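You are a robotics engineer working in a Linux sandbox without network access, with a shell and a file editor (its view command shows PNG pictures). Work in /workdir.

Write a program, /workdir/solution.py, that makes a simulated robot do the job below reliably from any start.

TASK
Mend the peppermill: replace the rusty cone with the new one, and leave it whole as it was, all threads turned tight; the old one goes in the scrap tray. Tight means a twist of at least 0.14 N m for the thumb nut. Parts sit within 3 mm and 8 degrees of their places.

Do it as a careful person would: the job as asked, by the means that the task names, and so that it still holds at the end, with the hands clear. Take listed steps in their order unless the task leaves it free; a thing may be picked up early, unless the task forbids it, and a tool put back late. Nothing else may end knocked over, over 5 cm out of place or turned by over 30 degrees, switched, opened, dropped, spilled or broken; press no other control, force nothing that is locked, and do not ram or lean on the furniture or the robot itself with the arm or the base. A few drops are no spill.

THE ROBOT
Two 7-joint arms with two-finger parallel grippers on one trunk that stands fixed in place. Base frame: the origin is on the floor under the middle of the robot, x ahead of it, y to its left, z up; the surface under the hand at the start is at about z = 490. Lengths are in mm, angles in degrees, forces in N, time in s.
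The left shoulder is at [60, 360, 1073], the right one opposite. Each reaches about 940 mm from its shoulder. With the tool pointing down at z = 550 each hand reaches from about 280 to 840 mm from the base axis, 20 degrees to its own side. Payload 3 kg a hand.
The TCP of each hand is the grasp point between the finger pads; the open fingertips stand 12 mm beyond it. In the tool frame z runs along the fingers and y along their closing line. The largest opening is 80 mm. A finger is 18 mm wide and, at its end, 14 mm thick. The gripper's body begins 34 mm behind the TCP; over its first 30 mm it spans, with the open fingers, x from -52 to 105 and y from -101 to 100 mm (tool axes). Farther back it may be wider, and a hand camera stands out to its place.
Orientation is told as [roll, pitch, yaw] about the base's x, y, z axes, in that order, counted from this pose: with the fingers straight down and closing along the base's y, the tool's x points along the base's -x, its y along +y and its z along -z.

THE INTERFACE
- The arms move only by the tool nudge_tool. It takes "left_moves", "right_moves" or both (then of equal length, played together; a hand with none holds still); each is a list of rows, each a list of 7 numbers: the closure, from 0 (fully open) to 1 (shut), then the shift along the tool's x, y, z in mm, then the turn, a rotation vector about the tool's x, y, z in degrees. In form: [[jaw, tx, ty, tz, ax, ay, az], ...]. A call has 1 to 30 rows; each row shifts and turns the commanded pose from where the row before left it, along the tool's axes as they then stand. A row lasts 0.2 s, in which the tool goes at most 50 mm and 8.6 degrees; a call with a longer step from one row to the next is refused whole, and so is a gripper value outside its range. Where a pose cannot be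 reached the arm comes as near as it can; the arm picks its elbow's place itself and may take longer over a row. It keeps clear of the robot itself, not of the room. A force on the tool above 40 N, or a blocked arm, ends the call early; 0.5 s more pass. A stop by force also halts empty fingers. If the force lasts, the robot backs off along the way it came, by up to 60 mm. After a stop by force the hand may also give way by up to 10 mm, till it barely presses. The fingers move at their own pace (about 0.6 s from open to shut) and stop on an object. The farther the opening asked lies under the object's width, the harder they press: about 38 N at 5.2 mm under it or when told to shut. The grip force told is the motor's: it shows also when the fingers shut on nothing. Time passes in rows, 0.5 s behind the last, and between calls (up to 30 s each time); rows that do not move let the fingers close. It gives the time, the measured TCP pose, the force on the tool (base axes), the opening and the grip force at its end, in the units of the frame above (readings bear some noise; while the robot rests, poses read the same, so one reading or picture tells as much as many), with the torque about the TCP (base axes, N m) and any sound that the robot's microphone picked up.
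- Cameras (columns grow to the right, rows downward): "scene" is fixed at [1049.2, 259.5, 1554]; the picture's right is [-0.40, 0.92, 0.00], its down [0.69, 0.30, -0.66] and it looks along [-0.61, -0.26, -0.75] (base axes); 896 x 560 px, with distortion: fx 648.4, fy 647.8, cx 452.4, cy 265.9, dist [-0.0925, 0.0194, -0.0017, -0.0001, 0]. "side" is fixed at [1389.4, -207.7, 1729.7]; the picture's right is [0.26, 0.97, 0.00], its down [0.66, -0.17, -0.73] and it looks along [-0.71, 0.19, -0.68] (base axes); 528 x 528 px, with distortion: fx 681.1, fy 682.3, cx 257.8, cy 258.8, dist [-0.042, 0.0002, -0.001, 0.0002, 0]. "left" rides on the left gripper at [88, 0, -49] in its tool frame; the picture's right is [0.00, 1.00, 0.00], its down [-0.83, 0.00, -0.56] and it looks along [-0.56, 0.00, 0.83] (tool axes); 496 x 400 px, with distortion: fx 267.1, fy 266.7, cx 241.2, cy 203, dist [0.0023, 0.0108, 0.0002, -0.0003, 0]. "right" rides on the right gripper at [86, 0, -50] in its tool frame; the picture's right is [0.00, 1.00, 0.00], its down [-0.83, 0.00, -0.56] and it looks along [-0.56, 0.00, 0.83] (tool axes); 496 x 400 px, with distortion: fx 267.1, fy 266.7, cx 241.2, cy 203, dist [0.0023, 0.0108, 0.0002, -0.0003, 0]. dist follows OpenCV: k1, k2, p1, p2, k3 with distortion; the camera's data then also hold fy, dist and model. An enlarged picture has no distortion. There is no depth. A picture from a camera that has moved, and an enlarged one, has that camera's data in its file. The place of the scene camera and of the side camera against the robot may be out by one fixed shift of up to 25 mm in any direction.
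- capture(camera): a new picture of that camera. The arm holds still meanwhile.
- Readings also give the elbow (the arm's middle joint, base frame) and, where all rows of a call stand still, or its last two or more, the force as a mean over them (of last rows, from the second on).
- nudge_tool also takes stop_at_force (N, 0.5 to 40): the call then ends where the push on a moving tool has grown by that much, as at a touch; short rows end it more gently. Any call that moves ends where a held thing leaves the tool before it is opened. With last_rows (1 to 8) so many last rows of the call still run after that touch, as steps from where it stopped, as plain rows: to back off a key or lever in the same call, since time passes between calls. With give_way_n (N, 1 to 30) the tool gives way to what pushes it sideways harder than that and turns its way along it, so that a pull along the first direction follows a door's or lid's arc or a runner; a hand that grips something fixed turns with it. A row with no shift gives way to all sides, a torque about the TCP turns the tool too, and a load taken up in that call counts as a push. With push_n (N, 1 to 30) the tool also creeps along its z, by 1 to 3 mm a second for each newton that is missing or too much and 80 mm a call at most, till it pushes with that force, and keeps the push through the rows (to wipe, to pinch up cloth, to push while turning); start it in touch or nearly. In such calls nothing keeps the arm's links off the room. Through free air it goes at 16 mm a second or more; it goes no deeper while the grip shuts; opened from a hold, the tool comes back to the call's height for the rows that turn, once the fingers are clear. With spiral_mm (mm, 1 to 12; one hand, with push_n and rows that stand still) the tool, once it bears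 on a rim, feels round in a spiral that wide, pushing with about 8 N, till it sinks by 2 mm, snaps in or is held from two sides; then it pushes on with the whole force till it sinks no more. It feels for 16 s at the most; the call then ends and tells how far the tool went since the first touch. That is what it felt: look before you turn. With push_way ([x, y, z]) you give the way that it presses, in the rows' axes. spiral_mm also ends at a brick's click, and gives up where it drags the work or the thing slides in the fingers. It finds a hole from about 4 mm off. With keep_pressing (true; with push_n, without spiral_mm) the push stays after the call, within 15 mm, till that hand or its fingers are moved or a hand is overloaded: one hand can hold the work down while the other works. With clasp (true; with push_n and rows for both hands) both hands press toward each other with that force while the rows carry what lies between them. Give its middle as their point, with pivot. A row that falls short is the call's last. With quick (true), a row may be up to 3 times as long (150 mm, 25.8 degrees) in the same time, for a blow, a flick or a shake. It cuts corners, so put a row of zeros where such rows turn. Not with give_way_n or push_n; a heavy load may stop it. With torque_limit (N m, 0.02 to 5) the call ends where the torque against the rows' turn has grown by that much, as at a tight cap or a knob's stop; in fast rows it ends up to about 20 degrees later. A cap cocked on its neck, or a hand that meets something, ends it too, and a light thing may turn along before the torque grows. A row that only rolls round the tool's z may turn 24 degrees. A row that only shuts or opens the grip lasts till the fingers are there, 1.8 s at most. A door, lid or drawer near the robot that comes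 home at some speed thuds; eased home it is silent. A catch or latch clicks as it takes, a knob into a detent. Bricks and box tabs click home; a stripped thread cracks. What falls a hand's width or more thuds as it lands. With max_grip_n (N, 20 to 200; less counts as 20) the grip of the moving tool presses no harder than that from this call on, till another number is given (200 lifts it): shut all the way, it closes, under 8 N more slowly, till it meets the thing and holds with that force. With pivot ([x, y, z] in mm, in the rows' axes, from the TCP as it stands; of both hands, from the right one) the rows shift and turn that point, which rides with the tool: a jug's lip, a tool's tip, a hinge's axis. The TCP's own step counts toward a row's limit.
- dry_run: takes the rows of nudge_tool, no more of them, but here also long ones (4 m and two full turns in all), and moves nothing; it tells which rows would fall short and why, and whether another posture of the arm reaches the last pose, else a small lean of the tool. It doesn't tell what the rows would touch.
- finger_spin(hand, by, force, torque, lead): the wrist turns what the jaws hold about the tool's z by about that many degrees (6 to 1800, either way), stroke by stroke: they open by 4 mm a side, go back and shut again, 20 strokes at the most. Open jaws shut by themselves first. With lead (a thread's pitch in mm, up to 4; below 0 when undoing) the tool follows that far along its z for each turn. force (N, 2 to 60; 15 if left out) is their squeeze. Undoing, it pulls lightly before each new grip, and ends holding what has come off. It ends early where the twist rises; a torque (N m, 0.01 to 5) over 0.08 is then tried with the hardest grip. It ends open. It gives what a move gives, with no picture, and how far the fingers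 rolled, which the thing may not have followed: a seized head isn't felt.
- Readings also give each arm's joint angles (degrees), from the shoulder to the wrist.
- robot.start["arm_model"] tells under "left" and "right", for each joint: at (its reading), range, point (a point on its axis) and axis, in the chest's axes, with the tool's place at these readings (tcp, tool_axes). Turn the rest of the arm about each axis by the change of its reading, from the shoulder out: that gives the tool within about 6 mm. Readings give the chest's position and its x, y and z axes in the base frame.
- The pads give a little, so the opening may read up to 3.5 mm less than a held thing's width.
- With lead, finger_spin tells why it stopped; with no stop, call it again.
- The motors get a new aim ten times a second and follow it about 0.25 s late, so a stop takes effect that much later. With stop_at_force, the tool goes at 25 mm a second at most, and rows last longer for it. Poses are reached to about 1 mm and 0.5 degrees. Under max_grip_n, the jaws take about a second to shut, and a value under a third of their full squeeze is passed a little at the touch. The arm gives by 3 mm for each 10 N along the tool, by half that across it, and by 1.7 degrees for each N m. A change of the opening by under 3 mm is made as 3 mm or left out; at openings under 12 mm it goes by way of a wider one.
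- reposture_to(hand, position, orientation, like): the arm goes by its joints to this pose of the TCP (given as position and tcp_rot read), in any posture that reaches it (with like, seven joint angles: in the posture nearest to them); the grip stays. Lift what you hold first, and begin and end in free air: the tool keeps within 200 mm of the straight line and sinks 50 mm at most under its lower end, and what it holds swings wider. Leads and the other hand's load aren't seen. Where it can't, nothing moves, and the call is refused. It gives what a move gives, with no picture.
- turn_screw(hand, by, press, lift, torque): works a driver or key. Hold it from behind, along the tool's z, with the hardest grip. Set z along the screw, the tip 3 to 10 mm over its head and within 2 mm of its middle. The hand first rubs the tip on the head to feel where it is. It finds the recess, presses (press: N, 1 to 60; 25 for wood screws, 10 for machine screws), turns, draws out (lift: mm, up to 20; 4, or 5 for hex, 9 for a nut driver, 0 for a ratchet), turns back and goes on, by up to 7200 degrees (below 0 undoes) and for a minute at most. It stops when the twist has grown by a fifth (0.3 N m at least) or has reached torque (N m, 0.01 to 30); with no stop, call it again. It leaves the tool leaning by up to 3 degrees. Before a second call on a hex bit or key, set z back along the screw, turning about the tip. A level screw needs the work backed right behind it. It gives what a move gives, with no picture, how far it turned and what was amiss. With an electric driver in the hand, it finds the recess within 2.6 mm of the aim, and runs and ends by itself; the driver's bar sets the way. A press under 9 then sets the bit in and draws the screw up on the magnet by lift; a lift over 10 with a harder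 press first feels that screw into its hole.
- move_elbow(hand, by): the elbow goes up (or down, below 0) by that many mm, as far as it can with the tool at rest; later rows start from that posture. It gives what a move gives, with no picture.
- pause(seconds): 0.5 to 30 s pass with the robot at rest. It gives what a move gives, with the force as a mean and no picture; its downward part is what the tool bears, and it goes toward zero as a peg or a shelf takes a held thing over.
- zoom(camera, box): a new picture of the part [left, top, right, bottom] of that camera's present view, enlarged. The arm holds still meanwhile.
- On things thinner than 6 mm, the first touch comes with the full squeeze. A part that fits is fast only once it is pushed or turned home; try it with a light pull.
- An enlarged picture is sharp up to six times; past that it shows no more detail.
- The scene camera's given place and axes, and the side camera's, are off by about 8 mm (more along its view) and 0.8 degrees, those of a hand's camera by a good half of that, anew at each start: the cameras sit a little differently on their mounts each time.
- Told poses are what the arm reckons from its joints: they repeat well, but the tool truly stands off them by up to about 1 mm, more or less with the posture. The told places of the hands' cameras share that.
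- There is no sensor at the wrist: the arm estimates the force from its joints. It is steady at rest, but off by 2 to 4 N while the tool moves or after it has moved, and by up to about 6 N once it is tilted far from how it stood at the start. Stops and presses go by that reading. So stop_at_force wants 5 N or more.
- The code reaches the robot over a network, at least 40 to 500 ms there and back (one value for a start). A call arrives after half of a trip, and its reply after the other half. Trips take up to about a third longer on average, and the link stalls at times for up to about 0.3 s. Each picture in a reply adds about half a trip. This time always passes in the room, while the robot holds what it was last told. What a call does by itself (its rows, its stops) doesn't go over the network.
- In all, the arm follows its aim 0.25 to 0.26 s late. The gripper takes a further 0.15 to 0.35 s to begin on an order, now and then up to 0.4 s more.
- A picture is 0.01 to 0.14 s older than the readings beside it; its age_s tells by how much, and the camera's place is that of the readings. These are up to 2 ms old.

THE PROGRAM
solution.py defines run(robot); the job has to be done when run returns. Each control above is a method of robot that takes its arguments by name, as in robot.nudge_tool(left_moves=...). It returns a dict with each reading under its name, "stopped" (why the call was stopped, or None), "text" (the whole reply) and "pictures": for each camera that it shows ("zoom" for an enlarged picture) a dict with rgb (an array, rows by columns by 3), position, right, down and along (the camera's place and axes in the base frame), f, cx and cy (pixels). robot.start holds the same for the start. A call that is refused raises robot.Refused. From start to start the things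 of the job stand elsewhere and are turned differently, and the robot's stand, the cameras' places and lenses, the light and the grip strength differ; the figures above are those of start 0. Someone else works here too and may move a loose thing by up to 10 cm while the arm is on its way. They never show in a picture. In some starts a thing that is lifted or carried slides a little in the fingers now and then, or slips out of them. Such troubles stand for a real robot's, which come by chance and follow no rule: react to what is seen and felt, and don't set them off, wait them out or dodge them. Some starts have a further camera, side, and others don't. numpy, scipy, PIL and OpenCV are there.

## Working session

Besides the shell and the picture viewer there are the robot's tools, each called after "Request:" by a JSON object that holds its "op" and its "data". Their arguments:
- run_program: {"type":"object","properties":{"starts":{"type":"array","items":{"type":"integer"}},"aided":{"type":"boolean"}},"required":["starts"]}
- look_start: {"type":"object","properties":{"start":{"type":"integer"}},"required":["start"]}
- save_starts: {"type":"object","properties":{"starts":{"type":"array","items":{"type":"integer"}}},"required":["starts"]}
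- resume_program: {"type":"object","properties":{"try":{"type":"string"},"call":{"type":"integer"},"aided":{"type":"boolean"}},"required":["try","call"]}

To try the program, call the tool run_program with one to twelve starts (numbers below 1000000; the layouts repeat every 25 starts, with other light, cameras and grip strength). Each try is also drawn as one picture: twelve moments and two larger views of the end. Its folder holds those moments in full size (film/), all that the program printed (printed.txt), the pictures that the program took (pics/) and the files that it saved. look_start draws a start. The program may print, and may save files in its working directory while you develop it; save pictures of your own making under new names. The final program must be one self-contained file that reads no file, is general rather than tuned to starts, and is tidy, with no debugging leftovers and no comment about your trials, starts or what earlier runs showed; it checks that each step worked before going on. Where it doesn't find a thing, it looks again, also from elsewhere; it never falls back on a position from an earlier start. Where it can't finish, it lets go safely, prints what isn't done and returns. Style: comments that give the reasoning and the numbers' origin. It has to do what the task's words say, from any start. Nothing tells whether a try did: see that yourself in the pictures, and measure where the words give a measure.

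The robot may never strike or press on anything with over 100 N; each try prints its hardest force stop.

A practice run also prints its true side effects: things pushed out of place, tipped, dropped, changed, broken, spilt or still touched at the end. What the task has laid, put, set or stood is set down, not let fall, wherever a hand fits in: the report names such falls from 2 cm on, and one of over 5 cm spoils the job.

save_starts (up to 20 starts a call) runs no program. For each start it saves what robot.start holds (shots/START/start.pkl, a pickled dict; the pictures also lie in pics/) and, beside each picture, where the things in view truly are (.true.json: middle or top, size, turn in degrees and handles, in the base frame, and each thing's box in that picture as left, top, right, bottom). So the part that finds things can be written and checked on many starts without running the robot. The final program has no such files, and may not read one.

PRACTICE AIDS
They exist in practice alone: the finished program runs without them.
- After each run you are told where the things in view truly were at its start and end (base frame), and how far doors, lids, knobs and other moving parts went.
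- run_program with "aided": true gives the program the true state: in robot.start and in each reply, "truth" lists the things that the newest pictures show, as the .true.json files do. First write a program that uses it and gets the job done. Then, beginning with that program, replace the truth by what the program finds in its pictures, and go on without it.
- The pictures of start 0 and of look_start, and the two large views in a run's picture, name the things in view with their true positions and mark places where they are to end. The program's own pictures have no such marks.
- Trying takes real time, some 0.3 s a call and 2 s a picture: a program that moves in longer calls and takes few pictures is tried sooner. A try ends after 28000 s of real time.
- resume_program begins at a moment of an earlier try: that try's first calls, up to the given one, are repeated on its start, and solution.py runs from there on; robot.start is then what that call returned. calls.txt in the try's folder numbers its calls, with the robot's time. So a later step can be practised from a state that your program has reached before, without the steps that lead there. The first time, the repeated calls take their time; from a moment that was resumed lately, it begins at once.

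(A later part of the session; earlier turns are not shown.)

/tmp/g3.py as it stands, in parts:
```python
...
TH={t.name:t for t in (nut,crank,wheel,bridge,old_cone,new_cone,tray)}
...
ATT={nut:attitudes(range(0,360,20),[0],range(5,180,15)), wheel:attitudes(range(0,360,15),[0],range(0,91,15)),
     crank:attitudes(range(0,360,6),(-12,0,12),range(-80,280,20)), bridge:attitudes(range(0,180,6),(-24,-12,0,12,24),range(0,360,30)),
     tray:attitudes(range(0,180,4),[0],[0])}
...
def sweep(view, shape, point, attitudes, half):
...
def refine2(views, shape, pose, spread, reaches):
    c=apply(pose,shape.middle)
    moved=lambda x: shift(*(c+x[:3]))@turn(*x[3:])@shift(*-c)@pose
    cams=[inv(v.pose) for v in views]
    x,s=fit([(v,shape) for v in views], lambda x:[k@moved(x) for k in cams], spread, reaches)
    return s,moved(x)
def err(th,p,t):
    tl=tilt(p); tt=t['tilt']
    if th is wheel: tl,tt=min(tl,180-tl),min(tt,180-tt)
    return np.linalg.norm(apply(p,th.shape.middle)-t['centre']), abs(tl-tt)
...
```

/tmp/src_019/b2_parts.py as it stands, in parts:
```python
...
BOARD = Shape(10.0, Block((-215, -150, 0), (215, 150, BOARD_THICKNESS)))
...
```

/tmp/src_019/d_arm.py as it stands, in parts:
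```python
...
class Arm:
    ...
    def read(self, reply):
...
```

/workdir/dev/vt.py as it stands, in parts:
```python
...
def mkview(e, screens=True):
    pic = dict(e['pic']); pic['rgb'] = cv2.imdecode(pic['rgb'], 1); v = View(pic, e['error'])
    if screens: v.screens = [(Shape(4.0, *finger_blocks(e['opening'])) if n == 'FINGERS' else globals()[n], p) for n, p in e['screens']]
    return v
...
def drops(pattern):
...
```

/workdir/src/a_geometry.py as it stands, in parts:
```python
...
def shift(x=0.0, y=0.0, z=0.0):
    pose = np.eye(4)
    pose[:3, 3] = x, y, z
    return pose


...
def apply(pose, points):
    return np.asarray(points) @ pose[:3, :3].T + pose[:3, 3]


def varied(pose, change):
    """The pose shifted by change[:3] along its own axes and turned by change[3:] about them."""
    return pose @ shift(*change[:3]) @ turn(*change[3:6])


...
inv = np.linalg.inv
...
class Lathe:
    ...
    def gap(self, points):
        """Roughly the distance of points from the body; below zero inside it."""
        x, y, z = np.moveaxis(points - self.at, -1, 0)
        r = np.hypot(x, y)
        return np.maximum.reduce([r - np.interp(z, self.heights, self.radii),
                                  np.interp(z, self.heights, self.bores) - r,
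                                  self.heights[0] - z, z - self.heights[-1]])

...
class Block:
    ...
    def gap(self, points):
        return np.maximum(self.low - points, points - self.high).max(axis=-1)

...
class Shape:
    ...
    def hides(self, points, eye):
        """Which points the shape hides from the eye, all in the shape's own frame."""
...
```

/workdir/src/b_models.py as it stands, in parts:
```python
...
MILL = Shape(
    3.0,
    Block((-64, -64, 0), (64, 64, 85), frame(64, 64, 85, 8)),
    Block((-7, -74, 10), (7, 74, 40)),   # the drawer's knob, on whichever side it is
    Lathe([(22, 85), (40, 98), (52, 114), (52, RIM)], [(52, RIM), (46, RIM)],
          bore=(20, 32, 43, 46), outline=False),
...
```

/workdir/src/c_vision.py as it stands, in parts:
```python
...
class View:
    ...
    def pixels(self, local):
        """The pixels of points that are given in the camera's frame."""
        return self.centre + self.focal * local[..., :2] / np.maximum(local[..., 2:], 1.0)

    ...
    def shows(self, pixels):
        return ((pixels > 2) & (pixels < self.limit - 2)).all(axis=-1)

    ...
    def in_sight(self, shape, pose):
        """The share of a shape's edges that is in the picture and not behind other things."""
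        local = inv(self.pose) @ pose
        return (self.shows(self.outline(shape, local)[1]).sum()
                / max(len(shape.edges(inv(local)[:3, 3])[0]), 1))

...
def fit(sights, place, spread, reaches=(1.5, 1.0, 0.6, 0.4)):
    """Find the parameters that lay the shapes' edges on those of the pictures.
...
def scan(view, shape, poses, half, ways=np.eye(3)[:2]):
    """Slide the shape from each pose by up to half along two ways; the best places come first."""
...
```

```bash
cd /workdir && cat >> /tmp/g3.py <<'EOF'
def triangulate(views, th, point, half, support):
    shape=th.shape; hits=[]
    for a,b in itertools.permutations(views):
        for pose in sweep(a,shape,point,ATT[th],half):
            s,pose=refine2([a],shape,pose,[8,8,8,10,10,10],(3,2,1.5,1,.6))
            ray=apply(pose,shape.middle)-a.pose[:3,3]; ray/=np.linalg.norm(ray)
            for pose in scan(b,shape,[pose],25,np.array([ray,0*ray])):
                x,s=fit([(a,shape),(b,shape)],lambda x:[inv(v.pose)@shift(*x[6:]*k)@varied(pose,x) for v,k in ((a,1),(b,-1))],[4,4,4,10,10,10,.3,.3,.3],(3,2,1.5,1,.6,.4))
                pose=varied(pose,x); vis=min(v.in_sight(shape,pose) for v in views); g=support(shape,pose)
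                hits.append((s*min(1,vis/.5)-0.04*max(abs(g)-2,0),s,vis,g,pose))
    return sorted(hits,key=lambda h:-h[0])
def supporter(e):
    things=[(MILL,e['mill']),(BOARD,e['board'])]+[(TH[n].shape,e['mill']@p) for n,p in e['stack'].items()]+[(TH[n].shape,p) for n,p in e['loose'].items()]
    def f(shape,pose):
        P=apply(pose,shape.points)
        return min([P[:,2].min()-e['mill'][2,3]+14]+[s.gap(apply(inv(at),P)).min() for s,at in things])
    return f
def report(i,e,th,H,extra=''):
    t=e['truth']
    good=[k for k,h in enumerate(H) if err(th,h[-1],t)[0]<6 and err(th,h[-1],t)[1]<15]
    bad=[k for k in range(len(H)) if k not in good]
    f=lambda ks: '#%d %.2f (s %.2f vis %.2f gap %.1f) err %.1f/%.0f'%(ks[0],*H[ks[0]][:4],*err(th,H[ks[0]][-1],t)) if ks else '-'
    print(i,e['part'][-6:],t['tilt'],'GOOD',f(good),'  BAD',f(bad),extra,flush=True)
EOF
cat > /tmp/a.py <<'EOF'
exec(open('/tmp/g3.py').read())
D=drops('021_*'); rng=np.random.default_rng(0)
for i,e in enumerate(D):
    th=TH[e['part']]; t=e['truth']; c=np.array(t['centre']); V=[]
    if i in (2,32,3,6): continue
    t0=time.time()
    if sys.argv[1]=='0':
        if th in (crank,bridge) and i not in (18,28,33,30,8): continue
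        for p in [p for p in e['pics'] if p['margin'] not in (1000,100)]:
            v=mkview(p); ball=c+th.shape.size*.7*np.array([[0,0,0],[1,0,0],[-1,0,0],[0,1,0],[0,-1,0]])
            ok=v.shows(v.pixels(apply(inv(v.pose),ball)))
            if c[2]<850: ok&=~MILL.hides(apply(inv(e['mill']),ball),(inv(e['mill'])@v.pose)[:3,3])
            V.append((ok.sum(),v))
        V.sort(key=lambda a:-a[0])
        H=triangulate([v for _,v in V[:2]],th,c+np.r_[rng.uniform(-.3,.3,2)*th.shape.size,rng.uniform(-12,12)],th.shape.size,supporter(e))
    else:
        if c[2]<850 and i>9: continue
        V=[mkview(p) for p in e['pics'] if p['margin']==100]
        H=triangulate(V[:2],th,e['mill'][:3,3]+[0,0,115],64,supporter(e))
    report(i,e,th,H,'%.0fs'%(time.time()-t0))
EOF
export OMP_NUM_THREADS=1 OPENBLAS_NUM_THREADS=1; (timeout 560 python3 /tmp/a.py 0 > /tmp/o1.txt 2>&1 &) ; timeout 560 python3 /tmp/a.py 1 > /tmp/o2.txt 2>&1; sleep 45; cat /tmp/o1.txt; echo; cat /tmp/o2.txt
```

```text
0 mb nut 90 GOOD #0 0.73 (s 0.81 vis 0.85 gap 4.1) err 1.6/0   BAD #3 0.45 (s 0.54 vis 0.76 gap 4.2) err 6.0/0 6s
4  wheel 24 GOOD #0 0.71 (s 0.71 vis 0.87 gap -0.4) err 1.4/0   BAD #4 0.32 (s 0.37 vis 0.91 gap -3.4) err 4.3/64 5s
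7 mb nut 0 GOOD #0 0.66 (s 0.79 vis 0.41 gap 0.9) err 1.7/1   BAD #6 0.41 (s 0.45 vis 0.51 gap -2.9) err 5.8/47 5s
8 crank 81 GOOD #0 0.50 (s 0.53 vis 0.64 gap -2.8) err 1.1/0   BAD #2 0.31 (s 0.38 vis 0.74 gap -3.8) err 25.3/19 20s
9  wheel 86 GOOD #0 0.61 (s 0.61 vis 0.50 gap -0.7) err 1.7/0   BAD #4 0.30 (s 0.30 vis 0.74 gap 0.9) err 35.0/12 4s
11 mb nut 0 GOOD #0 0.83 (s 0.83 vis 0.87 gap 0.8) err 1.8/0   BAD #5 0.39 (s 0.40 vis 1.00 gap -2.2) err 1.4/124 6s
14  wheel 33 GOOD #0 0.71 (s 0.71 vis 0.74 gap 0.1) err 0.8/0   BAD #3 0.35 (s 0.43 vis 0.64 gap -4.1) err 4.5/20 5s
15 mb nut 0 GOOD #0 0.88 (s 0.88 vis 1.00 gap 0.6) err 1.8/0   BAD #8 0.51 (s 0.67 vis 1.00 gap -6.0) err 6.3/179 6s
17  wheel 28 GOOD #0 0.67 (s 0.67 vis 1.00 gap -0.3) err 1.4/0   BAD #2 0.27 (s 0.27 vis 1.00 gap -1.7) err 3.9/49 6s
18 bridge 0 GOOD #0 0.62 (s 0.62 vis 0.99 gap -0.1) err 1.1/1   BAD #4 0.44 (s 0.52 vis 0.96 gap -4.1) err 5.0/174 15s
19 mb nut 0 GOOD #0 0.84 (s 0.84 vis 0.88 gap 0.2) err 1.5/0   BAD #4 0.58 (s 0.69 vis 0.85 gap -4.7) err 3.8/180 5s
21  wheel 180 GOOD #0 0.72 (s 0.72 vis 1.00 gap 0.1) err 1.6/0   BAD #6 0.23 (s 0.38 vis 1.00 gap -5.6) err 2.5/25 6s
23 y cone 104 GOOD #0 0.40 (s 0.76 vis 0.70 gap 11.1) err 1.4/0   BAD #3 0.33 (s 0.36 vis 0.63 gap 2.8) err 38.4/26 5s
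24 mb nut 161 GOOD #0 0.83 (s 0.84 vis 1.00 gap 2.3) err 2.8/0   BAD #2 0.77 (s 0.85 vis 1.00 gap 3.9) err 8.3/142 6s
26  wheel 146 GOOD #0 0.75 (s 0.75 vis 0.79 gap -0.7) err 0.9/0   BAD #4 0.35 (s 0.43 vis 0.62 gap -4.0) err 3.9/24 5s
27  wheel 0 GOOD #0 0.67 (s 0.67 vis 0.88 gap 0.8) err 1.7/1   BAD #8 0.28 (s 0.33 vis 0.86 gap -3.1) err 4.1/21 6s
28 bridge 0 GOOD #0 0.69 (s 0.69 vis 0.98 gap 0.2) err 1.2/1   BAD #4 0.46 (s 0.51 vis 0.95 gap -3.2) err 2.7/176 18s
29 mb nut 0 GOOD #0 0.78 (s 0.78 vis 1.00 gap 1.2) err 2.3/0   BAD #6 0.53 (s 0.62 vis 1.00 gap -4.2) err 3.5/176 7s
30 crank 78 GOOD #0 0.50 (s 0.50 vis 0.51 gap 1.4) err 2.8/0   BAD #2 0.38 (s 0.38 vis 0.50 gap 0.7) err 1.1/24 23s
31  wheel 29 GOOD #0 0.64 (s 0.64 vis 1.00 gap -0.7) err 2.3/0   BAD #3 0.21 (s 0.22 vis 1.00 gap -2.1) err 5.3/41 7s
33 bridge 0 GOOD #0 0.77 (s 0.77 vis 0.98 gap -1.2) err 2.7/0   BAD #4 0.43 (s 0.63 vis 0.97 gap -6.9) err 6.2/151 18s
34 y cone 66 GOOD #0 0.78 (s 0.78 vis 0.88 gap -0.1) err 1.2/0   BAD #2 0.28 (s 0.28 vis 0.85 gap 1.1) err 6.2/16 6s

0 mb nut 90 GOOD #0 0.61 (s 0.69 vis 0.69 gap 4.1) err 1.6/1   BAD #1 0.55 (s 0.66 vis 0.62 gap -4.8) err 88.5/69 4s
1 crank 85 GOOD -   BAD #0 0.33 (s 0.33 vis 0.88 gap 1.4) err 142.6/33 21s
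4  wheel 24 GOOD -   BAD #0 0.42 (s 0.47 vis 0.55 gap -3.1) err 187.9/55 6s
5 bridge 23 GOOD -   BAD #0 0.20 (s 0.20 vis 0.98 gap -0.7) err 180.4/60 16s
7 mb nut 0 GOOD -   BAD #0 0.44 (s 0.60 vis 0.45 gap -4.7) err 167.1/155 4s
8 crank 81 GOOD -   BAD #0 0.16 (s 0.16 vis 0.90 gap -1.1) err 244.3/31 22s
9  wheel 86 GOOD -   BAD #0 0.36 (s 0.60 vis 0.37 gap -4.1) err 143.2/23 5s
10 bridge 176 GOOD #0 0.59 (s 0.59 vis 0.95 gap -1.8) err 1.9/1   BAD #6 0.38 (s 0.38 vis 0.96 gap -1.8) err 5.0/173 14s
12 crank 7 GOOD -   BAD #0 0.39 (s 0.44 vis 0.98 gap 3.1) err 25.4/150 20s
14  wheel 33 GOOD #0 0.55 (s 0.55 vis 0.73 gap -0.2) err 1.1/1   BAD #2 0.34 (s 0.67 vis 0.31 gap -4.1) err 22.0/31 5s
18 bridge 0 GOOD #0 0.63 (s 0.63 vis 0.99 gap -0.3) err 1.1/1   BAD #2 0.45 (s 0.45 vis 0.83 gap 0.2) err 103.1/123 16s
26  wheel 146 GOOD #0 0.61 (s 0.61 vis 0.80 gap -0.5) err 0.9/0   BAD #1 0.38 (s 0.38 vis 1.00 gap 1.2) err 50.7/30 6s
28 bridge 0 GOOD #0 0.69 (s 0.69 vis 0.98 gap 0.2) err 1.2/1   BAD #3 0.48 (s 0.57 vis 0.95 gap -4.2) err 4.2/175 18s
34 y cone 66 GOOD #0 0.79 (s 0.79 vis 0.88 gap -0.0) err 1.1/1   BAD #2 0.21 (s 0.28 vis 0.89 gap -3.9) err 8.6/46 6s
```

```bash
cd /workdir && cat > /tmp/a.py <<'EOF'
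import glob,re
for f in sorted(glob.glob('/workdir/runs/01[78]*/log.txt')):
    out=[]; cur=None
    for l in open(f):
        if ' DO search' in l: cur=[l.split('search')[1].strip()[-6:],set(),0]; out.append(cur)
        elif cur and 'SEE see_lying' in l: cur[1].add(l.split('|')[0])
    print(f.split('/')[-2],[(c[0],len(c[1])) for c in out])
EOF
python3 /tmp/a.py; grep -h "DO stand_up" -A25 runs/01[678]*/log.txt | grep -v RESID | head -60 | cut -c1-190
```

```text
017_start11 []
017_start12 []
017_start13 []
017_start14 []
017_start15 []
017_start17 []
017_start18 []
017_start19 []
017_start23 []
017_start5 []
017_start7 []
017_start9 []
018_start20 [('p tray', 1), ('w cone', 1), (' wheel', 1)]
018_start21 [('p tray', 1), ('w cone', 1), ('bridge', 1), ('y cone', 1), ('w cone', 1), ('crank', 1)]
018_start22 [('p tray', 1), ('w cone', 1), ('mb nut', 1), ('crank', 1), ('y cone', 1), ('bridge', 1)]
018_start24 [('p tray', 1), ('w cone', 1), ('bridge', 1), ('crank', 1)]
018_start25 [('p tray', 1), ('w cone', 1), ('mb nut', 4), ('crank', 59), ('crank', 1), ('crank', 58), ('crank', 61), ('crank', 58), ('crank', 58), ('crank', 2), ('crank', 9), ('crank', 30)]
018_start26 [('p tray', 1), ('w cone', 1), ('mb nut', 1), ('crank', 1), ('w cone', 74)]
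018_start27 [('p tray', 1), ('w cone', 1), ('crank', 1), ('mb nut', 1)]
018_start28 [('p tray', 1), ('w cone', 1), ('crank', 0)]
018_start29 [('p tray', 1), ('w cone', 1), ('mb nut', 77)]
018_start30 [('p tray', 1), ('w cone', 1), (' wheel', 1), ('bridge', 0)]
018_start31 [('p tray', 1), ('w cone', 1), ('bridge', 0)]
018_start32 [('p tray', 1), ('w cone', 1), ('mb nut', 1), (' wheel', 1), (' wheel', 11)]
123|249 DO stand_up thumb nut
124|256  N30  [545.4, 79.4, 834.7] [7.6, -16.4, -37.0] F [0.3, -1.5, -1.5] Tz 0.12 o 26.2 40.4 
125|259  N8  [547.0, 78.6, 835.6] [0.0, -15.8, 3.3] F [1.1, -1.2, -0.3] Tz 0.12 o 26.2 40.6 
126|262  N10 {'stop_at_force': 6.0} [546.5, 78.4, 794.7] [0.0, -15.8, 3.2] F [0.1, -0.1, -1.6] Tz 0.19 o 26.2 40.0 
127|264  N9 {'stop_at_force': 6.0} [547.3, 78.5, 785.5] [0.0, -15.8, 3.3] F [0.0, -0.6, -0.4] Tz 0.19 o 26.2 39.4 ['stopped in row 8 (left hand): TOUCH']
127|264 CONTACT 0.00
128|266  N1  [546.4, 78.7, 785.2] [0.2, -15.3, 3.2] F [-0.2, -0.6, -0.6] Tz 0.24 o 40.4 0.1 
129|268  N5  [547.1, 78.3, 839.9] [0.1, -15.5, 3.1] F [0.6, -0.9, -0.1] Tz 0.03 o 40.4 0.2 
129|268 DO pick_up thumb nut
130|272  N17  [545.9, 78.4, 839.5] [0.1, 0.1, 48.2] F [1.6, 0.3, -0.6] Tz 0.2 o 40.4 0.2 
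131|272 SEE see_close NUT 0.94 [539.31 78.47 770.35 y3.6 t0.0] 0.2s
132|275  N10  [539.7, 78.9, 839.3] [0.1, 0.1, 48.7] F [0.4, -0.5, -0.7] Tz 0.04 o 40.4 0.0 
133|275 SEE see_close NUT 0.94 [539.31 78.31 770.60 y3.6 t0.1] 0.3s
133|275 GRASP thumb nut [539.31 78.31 770.60 y3.6 t0.1] tool [539.3   78.3  785.1   48.56   0.03  -0.06] truth [540.0, 79.0, 781.0] 0
134|277  N4  [539.2, 78.5, 813.0] [0.1, 0.1, 48.7] F [-0.1, -1.0, -0.6] Tz -0.01 o 40.4 0.1 
135|279  N7 {'stop_at_force': 7.0} [539.9, 78.4, 784.6] [0.1, 0.1, 48.7] F [0.2, -0.1, 0.2] Tz 0.08 o 40.4 0.1 
136|280  N2  [539.9, 78.2, 784.8] [0.1, 0.1, 48.7] F [0.0, 0.0, 0.2] Tz 0.09 o 40.4 0.1 
137|282  N1  [539.7, 78.2, 784.7] [-0.3, -0.1, 48.7] F [-0.4, -0.1, -0.1] Tz 0.07 o 25.9 40.6 
138|284  N4  [539.5, 78.1, 809.6] [-0.3, -0.1, 48.7] F [1.1, -0.5, -1.7] Tz -0.06 o 25.9 39.9 
139|284 SEE tight NUT 0.79 [539.00 78.54 795.28 y3.5 t0.6]
139|284 SEE see_hold NUT 0.79 [539.09 78.64 795.22 y3.6 t0.7] 0.6s
139|284 HOLD thumb nut [ 0.19 -0.03 -0.4  45.14  0.04 -0.28] -> [ 0.14  0.72 -0.18 45.16 -0.45 -0.09]
140|289  N18  [545.4, 94.4, 834.1] [0.1, 0.4, -41.3] F [0.7, -0.2, -1.0] Tz -0.04 o 25.9 40.1 
```

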